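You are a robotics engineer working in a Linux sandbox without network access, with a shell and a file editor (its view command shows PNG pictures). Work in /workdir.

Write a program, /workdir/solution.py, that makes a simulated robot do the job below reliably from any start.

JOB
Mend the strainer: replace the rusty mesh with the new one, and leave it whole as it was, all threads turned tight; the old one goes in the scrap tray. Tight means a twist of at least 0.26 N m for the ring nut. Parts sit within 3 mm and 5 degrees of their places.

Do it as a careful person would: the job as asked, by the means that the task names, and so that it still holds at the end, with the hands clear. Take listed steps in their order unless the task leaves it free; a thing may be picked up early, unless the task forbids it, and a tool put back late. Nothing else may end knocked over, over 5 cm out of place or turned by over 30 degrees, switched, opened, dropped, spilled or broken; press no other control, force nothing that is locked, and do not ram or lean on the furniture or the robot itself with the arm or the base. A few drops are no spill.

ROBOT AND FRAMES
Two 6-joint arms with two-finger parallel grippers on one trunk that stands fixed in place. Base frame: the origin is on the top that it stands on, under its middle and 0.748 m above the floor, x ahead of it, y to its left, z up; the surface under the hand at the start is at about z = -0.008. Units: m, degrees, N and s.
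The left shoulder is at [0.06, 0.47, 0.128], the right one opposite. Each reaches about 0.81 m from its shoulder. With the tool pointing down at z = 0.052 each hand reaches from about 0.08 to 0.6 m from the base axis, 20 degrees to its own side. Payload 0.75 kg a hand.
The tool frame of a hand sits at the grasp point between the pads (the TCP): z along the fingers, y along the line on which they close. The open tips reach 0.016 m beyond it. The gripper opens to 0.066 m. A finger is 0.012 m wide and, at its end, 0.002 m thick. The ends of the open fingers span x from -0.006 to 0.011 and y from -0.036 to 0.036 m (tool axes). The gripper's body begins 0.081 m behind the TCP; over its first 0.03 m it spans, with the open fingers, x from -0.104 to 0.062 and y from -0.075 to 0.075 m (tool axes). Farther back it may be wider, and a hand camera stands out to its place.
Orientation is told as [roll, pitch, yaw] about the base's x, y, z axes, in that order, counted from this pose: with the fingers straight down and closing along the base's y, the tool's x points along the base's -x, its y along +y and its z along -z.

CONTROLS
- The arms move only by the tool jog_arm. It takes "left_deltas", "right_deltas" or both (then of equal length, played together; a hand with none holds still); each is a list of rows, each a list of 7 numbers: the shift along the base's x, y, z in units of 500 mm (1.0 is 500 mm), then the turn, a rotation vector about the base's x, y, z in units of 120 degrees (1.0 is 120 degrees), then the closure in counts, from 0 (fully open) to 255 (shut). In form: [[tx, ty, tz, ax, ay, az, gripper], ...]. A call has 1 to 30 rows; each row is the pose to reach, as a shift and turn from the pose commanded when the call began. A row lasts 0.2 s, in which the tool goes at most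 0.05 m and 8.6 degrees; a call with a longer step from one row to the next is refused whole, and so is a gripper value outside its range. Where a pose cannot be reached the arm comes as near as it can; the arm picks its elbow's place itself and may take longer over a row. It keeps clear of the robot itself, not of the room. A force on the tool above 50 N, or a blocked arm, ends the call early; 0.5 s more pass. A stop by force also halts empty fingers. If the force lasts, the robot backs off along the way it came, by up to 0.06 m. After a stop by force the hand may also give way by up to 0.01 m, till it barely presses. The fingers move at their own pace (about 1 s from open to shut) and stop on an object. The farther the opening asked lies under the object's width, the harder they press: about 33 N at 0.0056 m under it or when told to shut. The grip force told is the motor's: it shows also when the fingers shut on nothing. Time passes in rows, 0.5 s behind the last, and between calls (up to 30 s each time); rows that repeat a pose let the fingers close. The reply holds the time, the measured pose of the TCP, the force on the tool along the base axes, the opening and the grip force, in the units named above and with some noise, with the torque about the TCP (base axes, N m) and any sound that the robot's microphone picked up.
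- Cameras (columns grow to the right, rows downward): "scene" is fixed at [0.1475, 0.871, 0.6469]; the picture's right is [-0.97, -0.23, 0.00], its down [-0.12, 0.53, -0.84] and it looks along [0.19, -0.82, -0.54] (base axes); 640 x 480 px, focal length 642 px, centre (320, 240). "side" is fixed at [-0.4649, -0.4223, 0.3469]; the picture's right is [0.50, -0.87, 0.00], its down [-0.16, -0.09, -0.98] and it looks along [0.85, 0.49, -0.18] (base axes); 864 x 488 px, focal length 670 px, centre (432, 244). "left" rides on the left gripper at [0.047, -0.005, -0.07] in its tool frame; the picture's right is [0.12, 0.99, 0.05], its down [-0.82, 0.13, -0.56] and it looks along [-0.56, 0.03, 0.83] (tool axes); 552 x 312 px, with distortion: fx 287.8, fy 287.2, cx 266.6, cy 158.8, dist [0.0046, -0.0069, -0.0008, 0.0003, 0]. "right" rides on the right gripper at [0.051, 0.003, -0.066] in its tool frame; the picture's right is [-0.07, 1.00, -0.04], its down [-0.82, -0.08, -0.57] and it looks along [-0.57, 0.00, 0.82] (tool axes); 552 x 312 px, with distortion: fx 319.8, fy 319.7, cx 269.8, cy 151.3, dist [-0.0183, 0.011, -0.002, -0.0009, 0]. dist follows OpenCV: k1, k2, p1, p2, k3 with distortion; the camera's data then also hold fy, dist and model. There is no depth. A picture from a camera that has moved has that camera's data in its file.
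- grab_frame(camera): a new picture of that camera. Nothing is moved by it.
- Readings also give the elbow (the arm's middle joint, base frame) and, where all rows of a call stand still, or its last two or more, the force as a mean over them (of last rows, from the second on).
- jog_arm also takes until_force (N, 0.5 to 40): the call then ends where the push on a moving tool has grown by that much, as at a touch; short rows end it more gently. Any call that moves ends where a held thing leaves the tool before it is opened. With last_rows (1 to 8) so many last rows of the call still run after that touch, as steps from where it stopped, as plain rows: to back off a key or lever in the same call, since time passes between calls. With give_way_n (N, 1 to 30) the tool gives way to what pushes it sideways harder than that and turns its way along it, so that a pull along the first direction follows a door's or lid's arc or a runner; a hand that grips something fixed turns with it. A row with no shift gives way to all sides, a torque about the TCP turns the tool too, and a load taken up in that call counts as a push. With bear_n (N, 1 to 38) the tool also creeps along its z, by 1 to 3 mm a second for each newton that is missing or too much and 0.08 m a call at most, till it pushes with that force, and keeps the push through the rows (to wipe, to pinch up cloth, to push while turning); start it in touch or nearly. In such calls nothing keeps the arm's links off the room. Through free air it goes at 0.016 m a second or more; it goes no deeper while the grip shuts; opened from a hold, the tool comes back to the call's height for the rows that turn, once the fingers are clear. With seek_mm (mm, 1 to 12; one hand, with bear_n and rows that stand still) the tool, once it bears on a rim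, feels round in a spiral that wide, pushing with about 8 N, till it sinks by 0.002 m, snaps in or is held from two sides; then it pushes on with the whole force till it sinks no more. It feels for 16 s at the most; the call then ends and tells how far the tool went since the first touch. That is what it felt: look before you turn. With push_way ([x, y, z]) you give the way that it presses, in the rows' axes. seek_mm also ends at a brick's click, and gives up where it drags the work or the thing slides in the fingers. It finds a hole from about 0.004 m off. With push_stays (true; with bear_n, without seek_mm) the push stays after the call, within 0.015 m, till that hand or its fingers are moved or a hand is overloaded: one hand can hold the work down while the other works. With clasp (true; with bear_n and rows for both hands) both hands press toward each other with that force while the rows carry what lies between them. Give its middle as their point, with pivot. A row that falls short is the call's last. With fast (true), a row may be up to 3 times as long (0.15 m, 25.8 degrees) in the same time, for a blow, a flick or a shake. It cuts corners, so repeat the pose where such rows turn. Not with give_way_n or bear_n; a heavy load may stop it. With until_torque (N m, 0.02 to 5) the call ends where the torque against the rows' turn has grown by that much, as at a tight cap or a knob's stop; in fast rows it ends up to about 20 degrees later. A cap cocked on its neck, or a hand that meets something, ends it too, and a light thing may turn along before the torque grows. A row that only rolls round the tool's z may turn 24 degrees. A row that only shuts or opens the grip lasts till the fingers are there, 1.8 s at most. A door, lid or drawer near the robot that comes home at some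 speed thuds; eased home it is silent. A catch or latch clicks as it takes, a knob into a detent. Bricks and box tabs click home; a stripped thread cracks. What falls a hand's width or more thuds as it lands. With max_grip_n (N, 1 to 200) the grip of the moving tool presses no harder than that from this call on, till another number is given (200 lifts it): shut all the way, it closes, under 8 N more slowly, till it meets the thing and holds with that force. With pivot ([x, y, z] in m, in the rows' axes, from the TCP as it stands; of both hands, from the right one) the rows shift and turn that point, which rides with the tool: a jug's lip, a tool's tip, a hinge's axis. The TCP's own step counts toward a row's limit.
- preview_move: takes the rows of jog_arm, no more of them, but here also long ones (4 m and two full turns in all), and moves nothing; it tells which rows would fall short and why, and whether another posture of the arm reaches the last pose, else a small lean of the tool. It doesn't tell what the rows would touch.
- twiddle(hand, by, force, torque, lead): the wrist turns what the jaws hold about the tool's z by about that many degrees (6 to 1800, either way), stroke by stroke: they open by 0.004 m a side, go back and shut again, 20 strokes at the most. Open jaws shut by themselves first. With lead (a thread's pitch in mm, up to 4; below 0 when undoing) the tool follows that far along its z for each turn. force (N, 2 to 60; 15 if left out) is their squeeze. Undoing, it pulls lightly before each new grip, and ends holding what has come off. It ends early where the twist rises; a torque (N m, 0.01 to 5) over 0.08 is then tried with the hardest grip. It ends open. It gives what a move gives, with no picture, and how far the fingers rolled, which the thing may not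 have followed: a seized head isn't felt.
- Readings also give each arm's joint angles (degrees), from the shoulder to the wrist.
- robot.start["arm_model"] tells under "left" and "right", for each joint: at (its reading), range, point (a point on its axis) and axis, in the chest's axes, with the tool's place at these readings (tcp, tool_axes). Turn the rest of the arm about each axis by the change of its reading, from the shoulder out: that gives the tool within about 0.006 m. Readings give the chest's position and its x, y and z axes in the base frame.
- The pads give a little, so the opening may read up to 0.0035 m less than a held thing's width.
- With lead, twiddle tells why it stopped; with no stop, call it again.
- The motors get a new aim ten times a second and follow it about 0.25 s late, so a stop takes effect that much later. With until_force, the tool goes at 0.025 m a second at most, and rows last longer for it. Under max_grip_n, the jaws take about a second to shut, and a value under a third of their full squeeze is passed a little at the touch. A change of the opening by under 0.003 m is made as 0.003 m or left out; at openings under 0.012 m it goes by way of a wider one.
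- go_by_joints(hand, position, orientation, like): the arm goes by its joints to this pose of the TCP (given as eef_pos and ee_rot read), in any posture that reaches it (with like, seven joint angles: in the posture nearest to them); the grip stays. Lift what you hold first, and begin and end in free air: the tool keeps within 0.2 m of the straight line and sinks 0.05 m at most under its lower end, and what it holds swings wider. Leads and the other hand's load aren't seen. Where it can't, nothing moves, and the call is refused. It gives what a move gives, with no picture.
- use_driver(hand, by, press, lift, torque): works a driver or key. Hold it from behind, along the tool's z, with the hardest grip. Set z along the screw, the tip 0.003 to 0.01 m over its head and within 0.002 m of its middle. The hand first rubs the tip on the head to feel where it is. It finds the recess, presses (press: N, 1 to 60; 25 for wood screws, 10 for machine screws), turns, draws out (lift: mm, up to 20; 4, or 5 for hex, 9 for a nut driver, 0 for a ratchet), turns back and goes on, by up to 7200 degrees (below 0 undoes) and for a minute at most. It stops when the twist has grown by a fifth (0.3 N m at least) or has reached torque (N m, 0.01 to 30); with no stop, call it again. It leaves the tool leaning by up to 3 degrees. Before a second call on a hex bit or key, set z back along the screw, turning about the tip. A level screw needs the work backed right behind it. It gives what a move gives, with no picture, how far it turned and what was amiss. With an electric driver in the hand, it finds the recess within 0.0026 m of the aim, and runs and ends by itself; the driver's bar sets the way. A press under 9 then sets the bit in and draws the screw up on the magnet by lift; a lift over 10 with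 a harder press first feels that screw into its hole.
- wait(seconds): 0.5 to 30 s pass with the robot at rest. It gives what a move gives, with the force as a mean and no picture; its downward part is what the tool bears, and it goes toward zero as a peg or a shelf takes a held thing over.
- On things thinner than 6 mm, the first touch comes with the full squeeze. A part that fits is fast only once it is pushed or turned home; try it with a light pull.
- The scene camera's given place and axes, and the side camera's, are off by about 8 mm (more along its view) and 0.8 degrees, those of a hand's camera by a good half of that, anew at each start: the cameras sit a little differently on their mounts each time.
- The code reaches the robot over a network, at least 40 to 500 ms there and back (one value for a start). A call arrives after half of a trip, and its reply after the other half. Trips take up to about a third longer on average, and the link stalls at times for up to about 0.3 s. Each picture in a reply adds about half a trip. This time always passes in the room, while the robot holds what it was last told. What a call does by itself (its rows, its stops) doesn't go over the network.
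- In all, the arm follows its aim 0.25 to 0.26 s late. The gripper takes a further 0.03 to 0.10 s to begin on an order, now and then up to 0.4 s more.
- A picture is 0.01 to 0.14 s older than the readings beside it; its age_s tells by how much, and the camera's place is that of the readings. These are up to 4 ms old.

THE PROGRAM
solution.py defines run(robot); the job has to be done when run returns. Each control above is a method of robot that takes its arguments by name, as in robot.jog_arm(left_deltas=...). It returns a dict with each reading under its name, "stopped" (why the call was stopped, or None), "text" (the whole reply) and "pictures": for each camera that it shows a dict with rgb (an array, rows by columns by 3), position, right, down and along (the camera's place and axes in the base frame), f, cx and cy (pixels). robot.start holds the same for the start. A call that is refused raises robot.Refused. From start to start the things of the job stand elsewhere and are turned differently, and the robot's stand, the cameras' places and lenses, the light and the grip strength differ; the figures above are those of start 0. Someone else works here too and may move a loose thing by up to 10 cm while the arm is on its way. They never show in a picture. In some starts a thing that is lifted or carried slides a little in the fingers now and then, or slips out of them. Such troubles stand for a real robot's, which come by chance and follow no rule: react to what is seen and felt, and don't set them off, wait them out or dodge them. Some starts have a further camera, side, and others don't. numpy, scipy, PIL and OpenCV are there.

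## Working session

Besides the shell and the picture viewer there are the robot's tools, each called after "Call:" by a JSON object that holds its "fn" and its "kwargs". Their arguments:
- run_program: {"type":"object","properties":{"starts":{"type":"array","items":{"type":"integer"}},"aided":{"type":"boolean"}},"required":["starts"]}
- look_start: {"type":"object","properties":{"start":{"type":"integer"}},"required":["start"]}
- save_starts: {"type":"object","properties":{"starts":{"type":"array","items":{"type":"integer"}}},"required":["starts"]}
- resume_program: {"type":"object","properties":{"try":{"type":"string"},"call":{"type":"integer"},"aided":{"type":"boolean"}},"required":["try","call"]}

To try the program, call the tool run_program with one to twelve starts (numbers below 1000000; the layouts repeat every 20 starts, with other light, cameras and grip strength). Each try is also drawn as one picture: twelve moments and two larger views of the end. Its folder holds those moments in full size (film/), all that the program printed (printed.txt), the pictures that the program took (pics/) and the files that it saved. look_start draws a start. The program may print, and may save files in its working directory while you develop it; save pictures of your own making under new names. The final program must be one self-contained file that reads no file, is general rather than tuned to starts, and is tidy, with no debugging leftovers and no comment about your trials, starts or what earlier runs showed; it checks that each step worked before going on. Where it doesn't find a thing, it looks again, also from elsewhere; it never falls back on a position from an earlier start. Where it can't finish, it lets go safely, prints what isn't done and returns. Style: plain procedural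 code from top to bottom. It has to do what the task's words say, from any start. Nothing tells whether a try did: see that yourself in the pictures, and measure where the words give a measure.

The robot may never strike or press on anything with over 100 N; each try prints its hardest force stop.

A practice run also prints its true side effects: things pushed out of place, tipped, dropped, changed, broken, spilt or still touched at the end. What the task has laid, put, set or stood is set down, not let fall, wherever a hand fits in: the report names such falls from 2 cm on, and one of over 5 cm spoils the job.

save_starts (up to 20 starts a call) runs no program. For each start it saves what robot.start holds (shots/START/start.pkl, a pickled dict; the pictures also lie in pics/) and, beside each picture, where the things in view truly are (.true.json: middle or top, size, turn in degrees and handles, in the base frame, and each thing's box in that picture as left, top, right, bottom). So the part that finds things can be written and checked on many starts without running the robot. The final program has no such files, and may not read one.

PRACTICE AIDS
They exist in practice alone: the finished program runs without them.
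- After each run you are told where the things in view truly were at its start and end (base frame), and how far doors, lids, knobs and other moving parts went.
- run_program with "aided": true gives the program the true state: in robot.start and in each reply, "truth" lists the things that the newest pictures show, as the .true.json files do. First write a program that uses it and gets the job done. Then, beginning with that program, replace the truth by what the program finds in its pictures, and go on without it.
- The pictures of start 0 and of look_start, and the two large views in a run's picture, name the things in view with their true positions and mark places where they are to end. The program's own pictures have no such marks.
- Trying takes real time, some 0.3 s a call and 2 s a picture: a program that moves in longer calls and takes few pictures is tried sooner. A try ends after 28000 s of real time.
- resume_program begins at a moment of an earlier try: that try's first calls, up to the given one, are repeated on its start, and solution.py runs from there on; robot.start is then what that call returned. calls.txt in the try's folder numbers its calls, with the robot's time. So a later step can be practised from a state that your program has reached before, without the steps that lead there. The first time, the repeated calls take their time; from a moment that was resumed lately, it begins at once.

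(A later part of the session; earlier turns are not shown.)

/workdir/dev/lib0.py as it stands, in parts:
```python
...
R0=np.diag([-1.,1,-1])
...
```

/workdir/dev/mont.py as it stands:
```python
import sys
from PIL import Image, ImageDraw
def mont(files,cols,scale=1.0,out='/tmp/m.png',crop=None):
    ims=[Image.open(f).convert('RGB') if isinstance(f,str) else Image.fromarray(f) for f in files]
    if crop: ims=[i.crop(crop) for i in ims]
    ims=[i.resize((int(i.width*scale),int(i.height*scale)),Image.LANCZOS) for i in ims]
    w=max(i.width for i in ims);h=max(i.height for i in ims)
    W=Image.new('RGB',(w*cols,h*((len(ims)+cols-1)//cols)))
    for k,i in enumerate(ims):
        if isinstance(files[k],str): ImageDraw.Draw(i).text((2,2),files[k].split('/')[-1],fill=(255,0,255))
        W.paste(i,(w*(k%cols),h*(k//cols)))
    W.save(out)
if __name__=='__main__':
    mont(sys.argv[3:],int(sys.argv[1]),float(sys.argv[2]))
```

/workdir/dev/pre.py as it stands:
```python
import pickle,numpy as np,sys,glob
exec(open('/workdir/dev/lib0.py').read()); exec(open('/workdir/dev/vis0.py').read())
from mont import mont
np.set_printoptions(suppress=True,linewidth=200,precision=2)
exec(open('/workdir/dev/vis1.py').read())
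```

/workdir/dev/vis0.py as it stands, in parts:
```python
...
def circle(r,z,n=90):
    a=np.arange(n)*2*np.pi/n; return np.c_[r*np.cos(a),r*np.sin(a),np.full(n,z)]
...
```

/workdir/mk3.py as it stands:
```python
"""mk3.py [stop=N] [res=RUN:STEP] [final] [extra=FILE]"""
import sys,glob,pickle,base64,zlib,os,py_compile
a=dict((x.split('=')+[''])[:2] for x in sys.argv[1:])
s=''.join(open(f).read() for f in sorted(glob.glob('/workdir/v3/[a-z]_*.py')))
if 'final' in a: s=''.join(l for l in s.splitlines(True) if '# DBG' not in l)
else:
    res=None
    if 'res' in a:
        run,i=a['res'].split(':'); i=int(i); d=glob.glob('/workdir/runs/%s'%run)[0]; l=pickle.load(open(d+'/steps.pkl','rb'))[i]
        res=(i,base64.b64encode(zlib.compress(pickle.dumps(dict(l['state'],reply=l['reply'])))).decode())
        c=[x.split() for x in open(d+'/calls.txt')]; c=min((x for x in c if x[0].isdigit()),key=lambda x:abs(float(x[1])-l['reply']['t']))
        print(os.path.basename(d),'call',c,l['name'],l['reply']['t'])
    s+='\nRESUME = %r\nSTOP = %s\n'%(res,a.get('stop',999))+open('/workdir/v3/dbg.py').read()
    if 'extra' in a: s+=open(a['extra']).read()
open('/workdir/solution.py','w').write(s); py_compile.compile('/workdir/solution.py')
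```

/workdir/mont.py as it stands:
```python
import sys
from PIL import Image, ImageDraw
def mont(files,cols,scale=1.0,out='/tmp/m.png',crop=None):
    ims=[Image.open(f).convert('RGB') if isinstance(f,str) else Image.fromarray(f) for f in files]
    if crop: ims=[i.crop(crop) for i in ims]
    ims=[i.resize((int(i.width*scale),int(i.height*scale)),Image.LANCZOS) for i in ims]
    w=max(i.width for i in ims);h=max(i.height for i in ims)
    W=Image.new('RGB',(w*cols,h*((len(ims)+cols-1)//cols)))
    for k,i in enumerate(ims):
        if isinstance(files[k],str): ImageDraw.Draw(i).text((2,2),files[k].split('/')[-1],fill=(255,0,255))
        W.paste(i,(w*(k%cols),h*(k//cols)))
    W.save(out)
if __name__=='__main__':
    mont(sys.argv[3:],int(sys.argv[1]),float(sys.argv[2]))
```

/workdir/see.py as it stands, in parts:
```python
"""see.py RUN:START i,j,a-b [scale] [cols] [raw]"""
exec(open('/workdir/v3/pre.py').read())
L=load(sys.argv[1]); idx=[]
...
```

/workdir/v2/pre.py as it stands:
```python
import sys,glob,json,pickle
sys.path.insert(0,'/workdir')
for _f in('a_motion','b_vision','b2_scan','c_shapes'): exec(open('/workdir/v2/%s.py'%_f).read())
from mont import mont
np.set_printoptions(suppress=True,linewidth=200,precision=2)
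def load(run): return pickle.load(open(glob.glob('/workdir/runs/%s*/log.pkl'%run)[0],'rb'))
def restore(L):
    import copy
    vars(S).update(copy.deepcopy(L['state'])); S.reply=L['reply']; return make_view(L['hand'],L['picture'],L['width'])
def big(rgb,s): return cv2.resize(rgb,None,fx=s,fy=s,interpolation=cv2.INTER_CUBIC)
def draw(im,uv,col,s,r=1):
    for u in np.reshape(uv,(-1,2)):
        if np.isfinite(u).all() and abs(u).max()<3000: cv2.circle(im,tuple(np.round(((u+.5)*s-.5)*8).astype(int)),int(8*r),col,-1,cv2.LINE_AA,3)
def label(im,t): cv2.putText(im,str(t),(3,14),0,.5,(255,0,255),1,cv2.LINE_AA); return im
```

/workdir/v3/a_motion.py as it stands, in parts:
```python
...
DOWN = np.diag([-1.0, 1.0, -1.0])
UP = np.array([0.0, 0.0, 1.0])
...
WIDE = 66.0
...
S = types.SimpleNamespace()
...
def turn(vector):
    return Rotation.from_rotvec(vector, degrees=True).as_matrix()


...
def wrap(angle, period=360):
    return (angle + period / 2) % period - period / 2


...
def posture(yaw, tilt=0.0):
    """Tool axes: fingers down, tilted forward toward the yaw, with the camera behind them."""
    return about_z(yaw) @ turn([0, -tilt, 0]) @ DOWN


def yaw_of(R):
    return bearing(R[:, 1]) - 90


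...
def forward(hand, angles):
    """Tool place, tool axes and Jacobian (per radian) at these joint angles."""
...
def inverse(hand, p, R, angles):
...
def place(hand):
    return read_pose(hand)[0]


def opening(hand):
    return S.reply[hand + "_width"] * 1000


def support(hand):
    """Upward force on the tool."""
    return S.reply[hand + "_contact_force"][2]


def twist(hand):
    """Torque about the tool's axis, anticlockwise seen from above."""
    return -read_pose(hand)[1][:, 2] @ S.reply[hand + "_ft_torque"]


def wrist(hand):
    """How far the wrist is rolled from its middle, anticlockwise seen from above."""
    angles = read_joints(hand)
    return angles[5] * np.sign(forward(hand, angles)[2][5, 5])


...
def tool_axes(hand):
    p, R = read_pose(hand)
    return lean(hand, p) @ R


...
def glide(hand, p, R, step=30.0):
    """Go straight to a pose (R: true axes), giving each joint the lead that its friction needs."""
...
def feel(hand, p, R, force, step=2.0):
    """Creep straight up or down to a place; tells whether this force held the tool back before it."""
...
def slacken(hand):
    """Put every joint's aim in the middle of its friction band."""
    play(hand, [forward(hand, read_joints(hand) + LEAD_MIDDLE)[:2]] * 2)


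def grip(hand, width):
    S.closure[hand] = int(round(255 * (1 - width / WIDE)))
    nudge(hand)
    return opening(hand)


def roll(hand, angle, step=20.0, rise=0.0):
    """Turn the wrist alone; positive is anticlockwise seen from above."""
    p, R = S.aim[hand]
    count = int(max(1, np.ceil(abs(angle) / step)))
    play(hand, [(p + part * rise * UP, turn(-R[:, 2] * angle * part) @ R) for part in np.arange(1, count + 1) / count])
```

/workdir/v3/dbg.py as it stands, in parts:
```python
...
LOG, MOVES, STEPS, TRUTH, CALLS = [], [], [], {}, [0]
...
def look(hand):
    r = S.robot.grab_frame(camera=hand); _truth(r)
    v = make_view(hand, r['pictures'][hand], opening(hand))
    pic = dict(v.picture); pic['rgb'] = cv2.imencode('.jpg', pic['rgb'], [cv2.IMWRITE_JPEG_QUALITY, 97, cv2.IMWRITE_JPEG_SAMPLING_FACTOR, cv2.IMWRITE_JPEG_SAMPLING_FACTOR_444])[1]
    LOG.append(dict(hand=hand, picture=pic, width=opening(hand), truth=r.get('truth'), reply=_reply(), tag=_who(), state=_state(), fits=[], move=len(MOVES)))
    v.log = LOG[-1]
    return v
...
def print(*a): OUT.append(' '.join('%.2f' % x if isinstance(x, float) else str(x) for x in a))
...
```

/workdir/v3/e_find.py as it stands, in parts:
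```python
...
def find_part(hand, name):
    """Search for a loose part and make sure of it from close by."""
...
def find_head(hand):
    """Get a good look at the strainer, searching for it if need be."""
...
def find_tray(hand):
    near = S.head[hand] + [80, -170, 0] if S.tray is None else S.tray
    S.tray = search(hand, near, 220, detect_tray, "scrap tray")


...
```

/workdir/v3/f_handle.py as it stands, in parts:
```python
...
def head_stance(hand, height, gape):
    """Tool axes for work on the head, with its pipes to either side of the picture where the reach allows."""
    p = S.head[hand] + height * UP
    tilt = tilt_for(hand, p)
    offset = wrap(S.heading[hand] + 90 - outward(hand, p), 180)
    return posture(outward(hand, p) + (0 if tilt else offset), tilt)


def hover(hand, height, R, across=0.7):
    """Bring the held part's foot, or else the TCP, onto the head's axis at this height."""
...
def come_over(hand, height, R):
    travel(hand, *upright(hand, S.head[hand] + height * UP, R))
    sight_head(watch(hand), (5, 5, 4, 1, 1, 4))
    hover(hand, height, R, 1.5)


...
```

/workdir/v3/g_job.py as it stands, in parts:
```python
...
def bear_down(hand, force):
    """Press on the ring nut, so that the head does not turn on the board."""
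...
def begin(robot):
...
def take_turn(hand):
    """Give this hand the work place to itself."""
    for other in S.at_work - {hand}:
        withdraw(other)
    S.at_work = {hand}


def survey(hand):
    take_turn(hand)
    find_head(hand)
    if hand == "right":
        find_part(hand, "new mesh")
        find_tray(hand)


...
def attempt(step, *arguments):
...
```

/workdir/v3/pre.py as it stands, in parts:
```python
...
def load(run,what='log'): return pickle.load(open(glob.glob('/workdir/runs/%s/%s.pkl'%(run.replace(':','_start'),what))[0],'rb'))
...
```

```bash
cd /workdir; mkdir -p xp; cat > xp/kon.py <<'E'

def yaws(hand):
    look(hand); r,h,b=[TRUTH[n] for n in ('ring nut','strainer head','drain knob')]
    return 'r%d h%d k%d'%(wrap(r['yaw']-h['yaw']),h['yaw'],wrap(b['yaw']-h['yaw']))
def grip_ring(hand,start):
    slacken(hand); roll(hand,start-wrist(hand))
    R=posture(yaw_of(tool_axes(hand))); hover(hand,86,R,0.9)
    feel(hand,S.head[hand]+70*UP,R,5,1.5); z=(place(hand)-S.head[hand]); F=support(hand)
    print('touch',z,F,'w',grip(hand,0),'F',support(hand),yaws(hand))
def leave_ring(hand):
    slacken(hand); grip(hand,WIDE); glide(hand,place(hand)+8*UP,tool_axes(hand))
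def _run(robot):
    begin(robot)
    attempt(survey,'left'); hand='left' if S.head['left'][1]>10 else 'right'
    take_turn(hand); find_head(hand); R=head_stance(hand,180,WIDE); come_over(hand,180,R); hover(hand,120,R,1.2); hover(hand,92,R,1.2)
    grip_ring(hand,-100); bear_down(hand,16); o=[]
    for k in range(5): roll(hand,8,2,np.clip((support(hand)-16)/3,-2,2)); o.append('%.2f/%.0f/%.1f'%(twist(hand),support(hand),opening(hand)))
    print('undo',*o,yaws(hand)); slacken(hand); roll(hand,60); print(twist(hand),opening(hand),yaws(hand)); leave_ring(hand)
    grip_ring(hand,100); bear_down(hand,12); o=[]; hi=0
    for k in range(40):
        roll(hand,-(3 if twist(hand)>.3 else 8),4,np.clip((support(hand)-12)/3,-2,2)); o.append('%.0f:%.2f/%.0f/%.1f'%(wrist(hand),twist(hand),support(hand),opening(hand))+(' '+yaws(hand) if twist(hand)>.3 or k%5==0 else ''))
        hi+=twist(hand)>.4
        if twist(hand)>.62 or opening(hand)<50 or hi>7 or wrist(hand)<-140: break
    print('tighten',*o); leave_ring(hand); print(yaws(hand))
E
python3 - <<'E'
p='/workdir/v3/g_job.py'; s=open(p).read()
s=s.replace('''    if hand == "right":
        find_part(hand, "new mesh")
        find_tray(hand)
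''','''    if hand == "right":
        find_part(hand, "new mesh")
        find_tray(hand)
''')
open(p,'w').write(s)
E
python3 mk3.py extra=xp/kon.py
```

```text
(no output)
```

Call:
{"fn": "run_program", "kwargs": {"starts": [0,3,14,6,11], "aided": true}}

```text
start 0: the program ran to its end; ended at 145 s after 125 calls; force stops 0; side effects: none; picture: runs/023_start0/film.png
truly, at the start (base frame, m): new mesh middle [0.179, -0.057, 0.028], turned 170.0 degrees; swirl plug middle [0.251, 0.028, 0.104], turned -91.0 degrees; strainer bowl middle [0.251, 0.028, 0.098], turned -91.0 degrees; ring nut middle [0.251, 0.028, 0.057], turned -91.0 degrees; drain knob middle [0.251, 0.028, 0.142], turned -91.0 degrees; rusty mesh middle [0.251, 0.028, 0.074], turned -91.0 degrees; scrap top [0.351, -0.157, 0.004], turned 83.0 degrees; strainer head middle [0.251, 0.028, 0.03], turned -91.0 degrees; strainer board middle [0.312, 0.033, -0.004], turned -95.0 degrees; scrap tray middle [0.351, -0.157, 0.011], turned 83.0 degrees; teal t-shirt middle [0.581, -0.168, 0.024], its own corners (two of the hem, then the upper outer ends) [[0.66, -0.171, -0.006], [0.587, -0.172, -0.006], [0.541, -0.065, -0.007], [0.628, -0.249, -0.007]], the middle of its top edge [0.499, -0.137, -0.003], 20% lying open; strainer leaflet middle [0.627, 0.222, 0.125], turned -100.0 degrees
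truly, at the end (base frame, m): new mesh middle [0.179, -0.057, 0.028], turned 170.0 degrees; swirl plug middle [0.251, 0.027, 0.104], turned -91.0 degrees; strainer bowl middle [0.251, 0.027, 0.098], turned -132.0 degrees; ring nut middle [0.251, 0.027, 0.057], turned -99.0 degrees; drain knob middle [0.251, 0.027, 0.142], turned -148.0 degrees; rusty mesh middle [0.251, 0.027, 0.074], turned -91.0 degrees; scrap top [0.351, -0.157, 0.004], turned 83.0 degrees; strainer head middle [0.251, 0.027, 0.03], turned -91.0 degrees; strainer board middle [0.312, 0.033, -0.004], turned -95.0 degrees; scrap tray middle [0.351, -0.157, 0.011], turned 83.0 degrees; teal t-shirt middle [0.581, -0.168, 0.024], its own corners (two of the hem, then the upper outer ends) [[0.66, -0.171, -0.006], [0.587, -0.172, -0.006], [0.541, -0.065, -0.007], [0.628, -0.249, -0.007]], the middle of its top edge [0.499, -0.137, -0.003], 20% lying open; folded teal t-shirt middle [0.517, -0.446, 0.028], turned 85.0 degrees; folded teal t-shirt middle [0.516, -0.441, 0.006], turned 84.0 degrees; linen tray middle [0.517, -0.443, -0.002], turned 85.0 degrees; strainer leaflet middle [0.627, 0.222, 0.125], turned -100.0 degrees
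 steps 1 t 144.7 L 26 M 99

start 3: the program ran to its end; ended at 143 s after 141 calls; force stops 0; side effects: none; picture: runs/023_start3/film.png
truly, at the start (base frame, m): new mesh middle [0.17, 0.067, 0.029], turned 51.0 degrees; swirl plug middle [0.259, 0.061, 0.105], turned -91.0 degrees; strainer bowl middle [0.259, 0.061, 0.099], turned -91.0 degrees; ring nut middle [0.259, 0.061, 0.057], turned -91.0 degrees; drain knob middle [0.259, 0.061, 0.142], turned -91.0 degrees; rusty mesh middle [0.259, 0.061, 0.075], turned -91.0 degrees; scrap top [0.374, -0.094, 0.005], turned -16.0 degrees; strainer head middle [0.259, 0.061, 0.031], turned -91.0 degrees; scrap tray middle [0.374, -0.094, 0.012], turned -16.0 degrees; strainer board middle [0.316, 0.061, -0.003], turned -85.0 degrees; strainer leaflet middle [0.59, 0.322, 0.126], turned -78.0 degrees; teal t-shirt middle [0.617, -0.088, 0.025], its own corners (two of the hem, then the upper outer ends) [[0.696, -0.076, -0.006], [0.625, -0.091, -0.006], [0.56, 0.006, -0.006], [0.679, -0.16, -0.006]], the middle of its top edge [0.532, -0.072, -0.002], 20% lying open
truly, at the end (base frame, m): new mesh middle [0.17, 0.067, 0.029], turned 51.0 degrees; swirl plug middle [0.259, 0.067, 0.105], turned -90.0 degrees; strainer bowl middle [0.26, 0.067, 0.098], turned -101.0 degrees; ring nut middle [0.259, 0.067, 0.057], turned -174.0 degrees; drain knob middle [0.26, 0.067, 0.142], turned -158.0 degrees; rusty mesh middle [0.259, 0.067, 0.075], turned -90.0 degrees; scrap top [0.374, -0.094, 0.005], turned -16.0 degrees; strainer head middle [0.259, 0.067, 0.031], turned -90.0 degrees; strainer board middle [0.316, 0.061, -0.003], turned -85.0 degrees; scrap tray middle [0.374, -0.094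, 0.012], turned -16.0 degrees; teal t-shirt middle [0.617, -0.088, 0.025], its own corners (two of the hem, then the upper outer ends) [[0.696, -0.076, -0.006], [0.625, -0.091, -0.006], [0.56, 0.006, -0.006], [0.679, -0.16, -0.006]], the middle of its top edge [0.532, -0.072, -0.002], 20% lying open; strainer leaflet middle [0.59, 0.322, 0.126], turned -78.0 degrees
 steps 1 t 143.1 L 32 M 109

start 14: the program ran to its end; ended at 125 s after 115 calls; force stops 0; side effects: none; picture: runs/023_start14/film.png
truly, at the start (base frame, m): new mesh middle [0.189, -0.121, 0.029], turned -48.0 degrees; swirl plug middle [0.288, -0.043, 0.105], turned -100.0 degrees; strainer bowl middle [0.288, -0.043, 0.099], turned -100.0 degrees; ring nut middle [0.288, -0.043, 0.058], turned -100.0 degrees; drain knob middle [0.288, -0.043, 0.143], turned -100.0 degrees; rusty mesh middle [0.288, -0.043, 0.075], turned -100.0 degrees; scrap top [0.384, -0.211, 0.005], turned 159.0 degrees; scrap tray middle [0.384, -0.211, 0.012], turned 159.0 degrees; strainer head middle [0.288, -0.043, 0.031], turned -100.0 degrees; strainer board middle [0.343, -0.019, -0.003], turned -93.0 degrees; teal t-shirt middle [0.619, -0.209, 0.025], its own corners (two of the hem, then the upper outer ends) [[0.698, -0.209, -0.005], [0.626, -0.213, -0.005], [0.576, -0.108, -0.006], [0.669, -0.289, -0.006]], the middle of its top edge [0.537, -0.182, -0.002], 20% lying open; strainer leaflet middle [0.657, 0.209, 0.126], turned -94.0 degrees; folded teal t-shirt middle [0.566, -0.491, 0.028], turned 87.0 degrees; folded teal t-shirt middle [0.565, -0.485, 0.007], turned 86.0 degrees; linen tray middle [0.566, -0.488, -0.001], turned 87.0 degrees
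truly, at the end (base frame, m): new mesh middle [0.189, -0.121, 0.029], turned -48.0 degrees; swirl plug middle [0.288, -0.043, 0.105], turned -100.0 degrees; strainer bowl middle [0.288, -0.043, 0.099], turned 148.0 degrees; ring nut middle [0.288, -0.043, 0.057], turned 173.0 degrees; drain knob middle [0.288, -0.043, 0.142], turned 103.0 degrees; rusty mesh middle [0.288, -0.043, 0.075], turned -100.0 degrees; scrap top [0.384, -0.211, 0.005], turned 159.0 degrees; strainer head middle [0.288, -0.043, 0.031], turned -100.0 degrees; strainer board middle [0.343, -0.019, -0.003], turned -93.0 degrees; scrap tray middle [0.384, -0.211, 0.012], turned 159.0 degrees; teal t-shirt middle [0.619, -0.209, 0.025], its own corners (two of the hem, then the upper outer ends) [[0.698, -0.209, -0.005], [0.626, -0.213, -0.005], [0.576, -0.108, -0.006], [0.669, -0.289, -0.006]], the middle of its top edge [0.537, -0.182, -0.002], 20% lying open; strainer leaflet middle [0.657, 0.209, 0.126], turned -94.0 degrees
 steps 1 t 124.5 L 23 M 92

start 6: the program ran to its end; ended at 101 s after 113 calls; force stops 0; side effects: none; picture: runs/023_start6/film.png
truly, at the start (base frame, m): new mesh middle [0.178, -0.024, 0.031], turned -104.0 degrees; swirl plug middle [0.236, 0.073, 0.107], turned -76.0 degrees; strainer bowl middle [0.236, 0.073, 0.101], turned -76.0 degrees; ring nut middle [0.236, 0.073, 0.06], turned -76.0 degrees; drain knob middle [0.236, 0.073, 0.145], turned -76.0 degrees; rusty mesh middle [0.236, 0.073, 0.077], turned -76.0 degrees; scrap top [0.267, -0.151, 0.007], turned 50.0 degrees; scrap tray middle [0.267, -0.151, 0.014], turned 50.0 degrees; strainer head middle [0.236, 0.073, 0.033], turned -76.0 degrees; strainer board middle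 [0.292, 0.062, -0.001], turned -90.0 degrees; strainer leaflet middle [0.592, 0.289, 0.128], turned -93.0 degrees; teal t-shirt middle [0.58, -0.11, 0.027], its own corners (two of the hem, then the upper outer ends) [[0.659, -0.105, -0.003], [0.587, -0.114, -0.003], [0.53, -0.012, -0.004], [0.636, -0.186, -0.004]], the middle of its top edge [0.496, -0.088, 0.0], 20% lying open
truly, at the end (base frame, m): new mesh middle [0.178, -0.024, 0.031], turned -104.0 degrees; swirl plug middle [0.237, 0.073, 0.107], turned -78.0 degrees; strainer bowl middle [0.237, 0.074, 0.101], turned -94.0 degrees; ring nut middle [0.237, 0.073, 0.059], turned -161.0 degrees; drain knob middle [0.237, 0.074, 0.145], turned -167.0 degrees; rusty mesh middle [0.237, 0.073, 0.077], turned -78.0 degrees; scrap top [0.268, -0.151, 0.007], turned 50.0 degrees; strainer head middle [0.237, 0.073, 0.033], turned -78.0 degrees; strainer board middle [0.292, 0.062, -0.001], turned -90.0 degrees; scrap tray middle [0.268, -0.151, 0.014], turned 50.0 degrees; teal t-shirt middle [0.58, -0.11, 0.027], its own corners (two of the hem, then the upper outer ends) [[0.659, -0.105, -0.003], [0.587, -0.114, -0.003], [0.53, -0.012, -0.004], [0.636, -0.186, -0.004]], the middle of its top edge [0.496, -0.088, 0.0], 20% lying open; folded teal t-shirt middle [0.546, -0.394, 0.03], turned 91.0 degrees; strainer leaflet middle [0.592, 0.289, 0.128], turned -93.0 degrees; folded teal t-shirt middle [0.544, -0.389, 0.009], turned 90.0 degrees; linen tray middle [0.546, -0.391, 0.001], turned 90.0 degrees
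 steps 1 t 101.4 L 29 M 84

start 11: the program ran to its end; ended at 105 s after 109 calls; force stops 0; side effects: none; picture: runs/023_start11/film.png
truly, at the start (base frame, m): new mesh middle [0.111, -0.169, 0.03], turned 177.0 degrees; swirl plug middle [0.207, -0.016, 0.106], turned -88.0 degrees; strainer bowl middle [0.207, -0.016, 0.1], turned -88.0 degrees; ring nut middle [0.207, -0.016, 0.058], turned -88.0 degrees; drain knob middle [0.207, -0.016, 0.143], turned -88.0 degrees; rusty mesh middle [0.207, -0.016, 0.076], turned -88.0 degrees; scrap top [0.28, -0.202, 0.006], turned 89.0 degrees; strainer head middle [0.207, -0.016, 0.032], turned -88.0 degrees; scrap tray middle [0.28, -0.202, 0.013], turned 89.0 degrees; strainer board middle [0.258, -0.019, -0.002], turned -101.0 degrees; teal t-shirt middle [0.506, -0.245, 0.026], its own corners (two of the hem, then the upper outer ends) [[0.585, -0.256, -0.005], [0.512, -0.25, -0.005], [0.477, -0.139, -0.005], [0.545, -0.331, -0.005]], the middle of its top edge [0.428, -0.207, -0.001], 20% lying open; strainer leaflet middle [0.591, 0.085, 0.127], turned -102.0 degrees; folded teal t-shirt middle [0.416, -0.517, 0.029], turned 80.0 degrees; folded teal t-shirt middle [0.415, -0.511, 0.008], turned 78.0 degrees; linen tray middle [0.416, -0.514, 0.0], turned 79.0 degrees
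truly, at the end (base frame, m): new mesh middle [0.111, -0.169, 0.03], turned 177.0 degrees; swirl plug middle [0.207, -0.016, 0.106], turned -89.0 degrees; strainer bowl middle [0.207, -0.017, 0.099], turned -160.0 degrees; ring nut middle [0.207, -0.016, 0.058], turned -175.0 degrees; drain knob middle [0.207, -0.017, 0.143], turned 152.0 degrees; rusty mesh middle [0.207, -0.016, 0.076], turned -89.0 degrees; scrap top [0.28, -0.202, 0.006], turned 89.0 degrees; strainer head middle [0.207, -0.016, 0.032], turned -89.0 degrees; strainer board middle [0.258, -0.019, -0.002], turned -101.0 degrees; scrap tray middle [0.28, -0.202, 0.013], turned 89.0 degrees; teal t-shirt middle [0.506, -0.245, 0.026], its own corners (two of the hem, then the upper outer ends) [[0.585, -0.256, -0.005], [0.512, -0.25, -0.005], [0.477, -0.139, -0.005], [0.545, -0.331, -0.005]], the middle of its top edge [0.428, -0.207, -0.001], 20% lying open; strainer leaflet middle [0.591, 0.085, 0.127], turned -102.0 degrees
 steps 1 t 105.1 L 24 M 85
```

```bash
cd /workdir; for d in runs/023*; do echo == $d; tail -n +2 $d/out.txt | cut -c1-900; done
```

```text
== runs/023_start0
touch [ 0.1  0.4 76.3] 7.50 w 54.20 F 13.50 r0 h-91 k0
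undo -0.07/15/54.2 -0.14/16/54.2 -0.22/16/54.2 -0.29/16/54.2 -0.23/14/54.2 r39 h-91 k29
-0.02 54.20 r99 h-91 k29
touch [ 0.4  0.5 76.3] 6.00 w 55.80 F 5.40 r99 h-91 k30
tighten 92:0.16/19/55.8 r91 h-91 k24 84:0.24/14/55.8 76:0.26/14/55.8 68:0.25/6/55.8 60:0.22/11/55.8 52:0.17/15/55.8 r52 h-91 k-10 44:0.22/11/55.8 36:0.23/14/55.8 28:0.24/14/55.8 20:0.14/7/55.8 12:0.18/8/55.8 r12 h-91 k-45 4:0.29/15/55.8 -4:0.25/16/55.5 -11:0.53/16/55.2 r-8 h-91 k-57 -14:0.55/15/54.6 r-8 h-91 k-57 -17:0.62/13/54.2 r-8 h-91 k-57
r-8 h-91 k-57
== runs/023_start11
touch [ 0.2 -0.4 77.4] 8.90 w 55.90 F 11.50 r0 h-88 k-1
undo -0.13/17/55.9 -0.10/11/55.9 -0.10/16/55.9 -0.09/18/55.9 -0.07/16/55.9 r39 h-88 k0
-0.01 55.90 r98 h-88 k0
touch [ 0.2  0.9 77.3] 10.90 w 54.60 F 11.00 r98 h-88 k0
tighten 90:0.16/8/54.6 r90 h-88 k-8 83:0.18/8/54.6 75:0.12/18/54.6 67:0.19/8/54.6 59:0.13/10/54.4 51:0.17/13/54.4 r50 h-88 k-47 43:0.20/16/54.4 35:0.18/9/54.4 27:0.18/16/54.4 19:0.16/14/54.4 11:0.10/12/54.4 r10 h-88 k-85 4:0.24/17/54.4 -5:0.13/7/54.2 -13:0.08/12/54.2 -21:0.15/14/54.2 -29:0.19/15/54.2 r-29 h-88 k-99 -36:0.19/14/54.2 -45:0.21/14/54.2 -53:0.18/14/54.2 -61:0.17/12/54.2 -69:0.20/8/54.2 r-70 h-88 k-114 -77:0.27/14/54.2 -84:0.53/13/54.2 r-85 h-88 k-118 -87:0.66/10/54.2 r-86 h-89 k-119
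r-86 h-89 k-119
== runs/023_start14
touch [ 1.5  0.7 76.2] 11.50 w 55.90 F 11.80 r0 h-100 k0
undo -0.34/13/55.9 -0.01/16/55.9 -0.02/14/55.9 -0.11/15/55.9 -0.03/12/55.9 r40 h-100 k9
-0.00 55.90 r99 h-100 k8
touch [-0.6  0.1 76.3] 6.20 w 54.40 F 6.20 r99 h-100 k8
tighten 91:0.13/12/54.4 r91 h-100 k1 83:0.16/15/54.4 75:0.12/12/54.4 67:0.14/10/54.4 59:0.16/17/54.4 52:0.24/14/54.4 r51 h-100 k-38 44:0.24/12/54.4 36:0.23/12/54.4 27:0.18/9/54.4 19:0.15/7/54.4 11:0.16/14/54.4 r11 h-100 k-76 3:0.15/12/54.0 -5:0.17/15/54.0 -13:0.13/14/54.0 -21:0.09/12/54.0 -29:0.05/9/54.0 r-30 h-100 k-114 -37:0.11/9/54.0 -45:0.12/12/54.0 -54:0.10/12/54.0 -61:0.16/11/54.0 -69:0.22/14/54.0 r-70 h-100 k-148 -77:0.27/9/54.0 -84:0.53/16/54.0 r-84 h-100 k-155 -86:0.66/10/54.0 r-87 h-100 k-157
r-87 h-100 k-157
== runs/023_start3
touch [-1.1 -1.5 76.4] 10.00 w 54.20 F 11.60 r0 h-91 k0
undo -0.24/18/54.2 -0.17/12/54.2 -0.15/20/54.2 -0.30/18/54.2 -0.40/16/54.2 r37 h-89 k32
-0.02 54.20 r93 h-86 k32
touch [ 0.3 -0.3 76.3] 7.50 w 55.90 F 14.00 r92 h-86 k32
tighten 91:0.23/2/55.9 r86 h-86 k28 83:0.30/7/55.9 r78 h-86 k21 80:0.33/10/55.9 r75 h-86 k18 77:0.27/9/55.9 69:0.25/12/55.9 61:0.28/13/55.9 r56 h-86 k4 53:0.36/18/55.9 r48 h-86 k-1 50:0.29/14/55.9 43:0.32/15/55.9 r37 h-86 k-12 39:0.24/5/55.9 32:0.45/10/55.9 r26 h-86 k-22 28:0.24/8/55.9 20:0.29/11/55.9 13:0.38/12/55.9 r8 h-87 k-35 9:0.25/9/55.9 2:0.37/15/55.9 r-3 h-87 k-45 -2:0.25/14/55.9 -10:0.28/15/55.6 -19:0.03/10/55.6 -27:0.03/12/55.6 -35:0.01/11/55.6 r-36 h-90 k-52 -43:0.03/11/55.6 -51:0.03/11/55.6 -58:0.08/12/55.6 -66:0.20/12/55.6 -74:0.29/12/55.6 r-75 h-90 k-63 -81:0.58/16/55.6 r-82 h-90 k-66 -83:0.69/13/55.6 r-84 h-90 k-69
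r-84 h-90 k-68
== runs/023_start6
touch [ 0.5 -0.3 77.4] 13.80 w 56.00 F 15.70 r0 h-76 k0
undo -0.12/14/56.0 -0.18/15/56.0 -0.14/13/56.0 -0.08/14/56.0 -0.16/17/56.0 r39 h-76 k26
-0.07 56.00 r98 h-76 k55
touch [ 0.5 -0.4 76.7] 8.60 w 55.20 F 11.90 r98 h-76 k55
tighten 92:0.13/7/55.2 r91 h-76 k49 84:0.24/17/55.2 76:0.25/12/55.2 68:0.21/13/55.2 59:0.21/13/54.8 52:0.21/10/54.8 r51 h-76 k11 44:0.24/10/54.8 36:0.16/13/54.8 28:0.19/12/54.8 20:0.25/14/54.8 12:0.22/14/54.8 r11 h-76 k-28 4:0.28/12/54.8 -4:0.20/13/54.8 -12:0.24/13/54.8 -20:0.19/12/54.8 -28:0.19/9/54.4 r-29 h-77 k-53 -36:0.24/12/54.4 -44:0.22/11/54.4 -52:0.29/16/54.4 -60:0.32/9/54.4 r-60 h-77 k-68 -63:0.35/8/54.4 r-64 h-77 k-71 -66:0.38/12/54.4 r-66 h-77 k-73 -69:0.38/12/54.4 r-69 h-77 k-76 -72:0.40/13/54.4 r-72 h-77 k-79 -75:0.44/12/54.4 r-75 h-77 k-82 -78:0.42/13/54.4 r-77 h-78 k-84 -80:0.55/14/54.4 r-80 h-78 k-86 -83:0.63/10/54.4 r-82 h-78 k-89
r-83 h-78 k-89
```

```bash
cd /workdir; cat > dev/leadfit.py <<'E'
exec(open('/workdir/v3/pre.py').read())
np.set_printoptions(precision=2)
def pure(run,hand):
    L=load(run); vars(S).update(L[0]['state']); M=[m for m in load(run,'moves') if m['hand']==hand]
    p,R=forward(hand,M[0]['q0'])[:2]; A=[]; p0,R0=p,R
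    for m in M:
        if m['stopped']: break
        pa,Ra,_=forward(hand,m['q0']+m['l0']); pb,Rb,_=forward(hand,m['q1']+m['l1'])
        p,R=p+pb-pa,Rb@Ra.T@R; A.append((p,R,m))
    return A,p0,R0
def leads(A,hand,x): return np.array([inverse(hand,p+x[:3],R@turn(x[3:]),m['q1'])-m['q1'] for p,R,m in A])
def plot(series,w=1500,h=150):
    im=np.full((h*len(series),w,3),255,np.uint8)
    for k,(y,c,lo,hi) in enumerate(series):
        for g in np.arange(np.ceil(lo*2)/2,hi,.5):
            yy=int(k*h+(hi-g)/(hi-lo)*h); cv2.line(im,(0,yy),(w,yy),(220,220,220)); cv2.putText(im,'%.1f'%g,(0,yy),0,.35,(0,0,0))
        cv2.line(im,(0,k*h),(w,k*h),(0,0,0))
        for i,(v,cc) in enumerate(zip(y,c)): cv2.circle(im,(30+int(i*(w-40)/len(y)),int(k*h+np.clip((hi-v)/(hi-lo),0,1)*h)),2,cc,-1)
    return im
if __name__=='__main__':
    hand=sys.argv[2]; A,p0,R0=pure(sys.argv[1],hand)
    l=leads(A,hand,np.zeros(6)); dq=np.array([m['q1']-m['q0'] for _,_,m in A])
    print(l[:6])
    col=lambda j:[(0,200,0) if abs(m['F'][2])>5 else (255,0,0) if d>.1 else (0,0,255) if d<-.1 else (170,170,170) for d,(_,_,m) in zip(dq[:,j],A)]
    os.system('rm -f /tmp/m.png'); mont([plot([(l[:,j],col(j),np.median(l[:,j])-r,np.median(l[:,j])+r) for j,r in enumerate((1,2.2,2,1.5,1.5,1.5))])],1)
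E
python3 dev/leadfit.py 022:0 left
```

```text
[[ 0.7  -0.71  1.43 -0.98 -0.73  0.33]
 [ 0.6   0.49 -0.66 -1.17 -0.07 -0.12]
 [ 0.3   0.53  0.54 -0.89 -0.67  0.01]
 [ 0.65  1.13 -1.92 -1.33  0.39  0.43]
 [ 0.24 -0.13 -0.4  -0.64 -0.21 -0.05]
 [ 0.27 -0.12 -0.4  -0.85 -0.22  0.36]]
```

View /tmp/m.png

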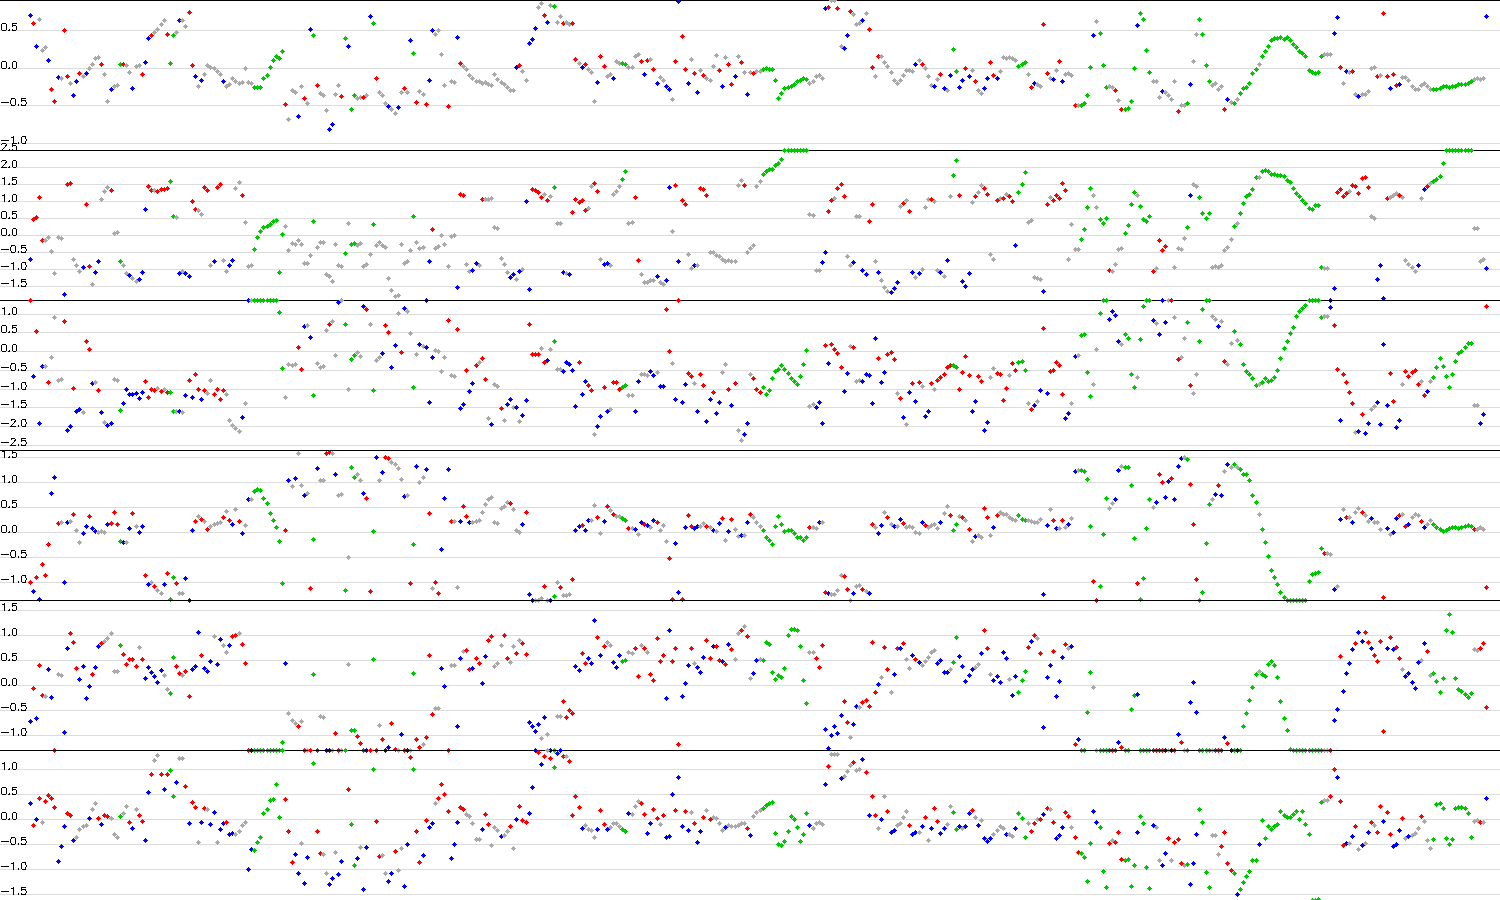

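```bash
cd /workdir; cat > dev/leadfit2.py <<'E'
__name__='x'; exec(open('/workdir/dev/leadfit.py').read())
def fit(run,hand,n=None):
    A,p0,R0=pure(run,hand); A=A[:n]
    dq=np.array([m['q1']-m['q0'] for _,_,m in A]); free=np.array([abs(m['F'][2])<5 and 'ring' not in m['by'].split('/')[-2] for _,_,m in A])
    l0=leads(A,hand,np.zeros(6)); rows=[];y=[]
    for i,(p,R,m) in enumerate(A):
        _,_,J=forward(hand,m['q1']); Ji=np.degrees(np.linalg.inv(J)); B=np.c_[Ji[:,:3],Ji[:,3:]@R*np.pi/180]
        for j in range(6):
            if free[i] and abs(dq[i,j])>.15:
                r=np.zeros(18); r[:6]=-B[j]; r[6+j]=np.sign(dq[i,j]); r[12+j]=j in(1,2); rows.append(r); y.append(l0[i,j])
    rows=np.array(rows); y=np.array(y)
    x=least_squares(lambda x:np.r_[(rows@x-y)/.15,x[:3]/10,(x[12:]-[0,-1,-.35,0,0,0])/.3],np.zeros(18),loss='soft_l1').x
    print(run,hand,len(A),'off',x[:6],'cmd0',p0+x[:3],Rotation.from_matrix(R0@turn(x[3:6])@DOWN).as_euler('xyz',degrees=True),'half',x[6:12],'mid',x[13:15],'lead0',inverse(hand,p0+x[:3],R0@turn(x[3:6]),A[0][2]['q0'])-A[0][2]['q0'])
    return A,leads(A,hand,x[:6]),dq
if len(sys.argv)>1:
  for run,hand in (('023:3','left'),('023:6','left'),('023:14','right'),('023:11','right'),('022:0','right'),('022:0','left')): A,l,dq=fit(run,hand)
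  col=lambda j:[(0,200,0) if abs(m['F'][2])>5 else (255,0,0) if d>.1 else (0,0,255) if d<-.1 else (170,170,170) for d,(_,_,m) in zip(dq[:,j],A)]
  os.system('rm -f /tmp/m.png'); mont([plot([(l[:,j],col(j),np.median(l[:,j])-r,np.median(l[:,j])+r) for j,r in enumerate((1,2.2,2,1.5,1.5,1.5))])],1)
E
python3 dev/leadfit2.py 1
```

```text
Traceback (most recent call last):
  File "/workdir/dev/leadfit2.py", line 16, in <module>
    for run,hand in (('023:3','left'),('023:6','left'),('023:14','right'),('023:11','right'),('022:0','right'),('022:0','left')): A,l,dq=fit(run,hand)
                                                                                                                                         ~~~^^^^^^^^^^
  File "/workdir/dev/leadfit2.py", line 4, in fit
    dq=np.array([m['q1']-m['q0'] for _,_,m in A]); free=np.array([abs(m['F'][2])<5 and 'ring' not in m['by'].split('/')[-2] for _,_,m in A])
                                                                                                     ~~~~~~~~~~~~~~~~~~^^^^
IndexError: list index out of range
```

View /tmp/m.png

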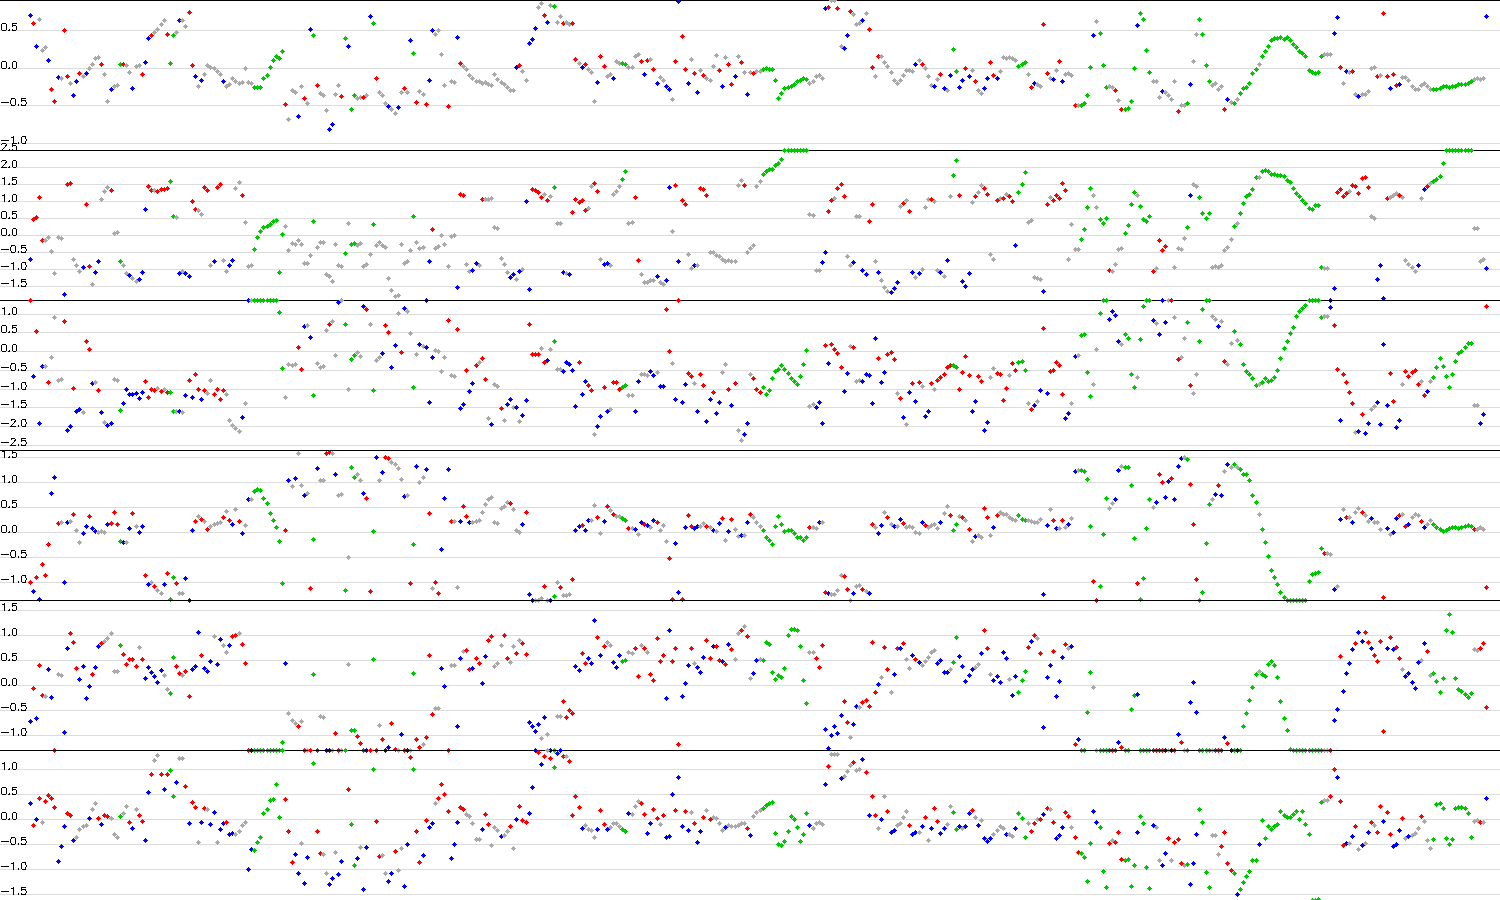

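```bash
cd /workdir; sed -i "s/ and 'ring' not in m\['by'\].split('\/')\[-2\]/ and not 52<m['w']<58/" dev/leadfit2.py; rm /tmp/m.png; python3 dev/leadfit2.py 1
```

```text
023:3 left 108 off [-0.11 -0.55  5.73  0.82 -0.65 -0.05] cmd0 [307.69 176.05 285.23] [-0.42 -0.45  0.05] half [0.16 1.17 0.34 0.05 0.14 0.08] mid [-0.95 -0.71] lead0 [ 0.05 -0.44 -0.54  0.03 -0.06  0.1 ]
023:6 left 83 off [-0.68  0.91  6.73  0.87 -0.76 -0.11] cmd0 [305.32 179.71 287.53] [-0.36 -0.26  0.11] half [0.13 1.1  0.44 0.04 0.2  0.1 ] mid [-1.19 -0.46] lead0 [ 0.   -0.77 -0.32 -0.02 -0.06  0.1 ]
023:14 right 89 off [-0.25  0.52  4.35 -0.71 -0.73  0.05] cmd0 [ 334.95 -250.18  283.85] [ 0.31 -0.43  0.15] half [0.08 1.04 0.41 0.04 0.2  0.1 ] mid [-1.06 -0.58] lead0 [ 0.03 -0.52 -0.23  0.11 -0.27  0.1 ]
023:11 right 82 off [-0.74 -0.51  5.18 -0.59 -0.78 -0.03] cmd0 [ 326.16 -262.01  285.38] [ 0.19 -0.28  0.13] half [0.15 1.09 0.36 0.05 0.17 0.14] mid [-1.21 -0.32] lead0 [ 0.02 -0.66 -0.25 -0.01 -0.07 -0.01]
022:0 right 72 off [-1.39 -2.6   9.04 -0.97 -0.56  0.  ] cmd0 [272.81 -98.1  286.24] [ 0.47 -0.26 -0.  ] half [0.16 1.07 0.48 0.05 0.21 0.16] mid [-1.39 -0.35] lead0 [-0.01 -1.06 -0.22 -0.01  0.16 -0.01]
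022:0 left 468 off [-0.78  0.84  7.99  1.11 -0.66  0.05] cmd0 [275.72  89.94 284.59] [-0.31 -0.26 -0.06] half [0.09 1.04 0.38 0.09 0.15 0.21] mid [-1.22 -0.46] lead0 [ 0.04 -0.84 -0.32 -0.02 -0.13 -0.02]
```

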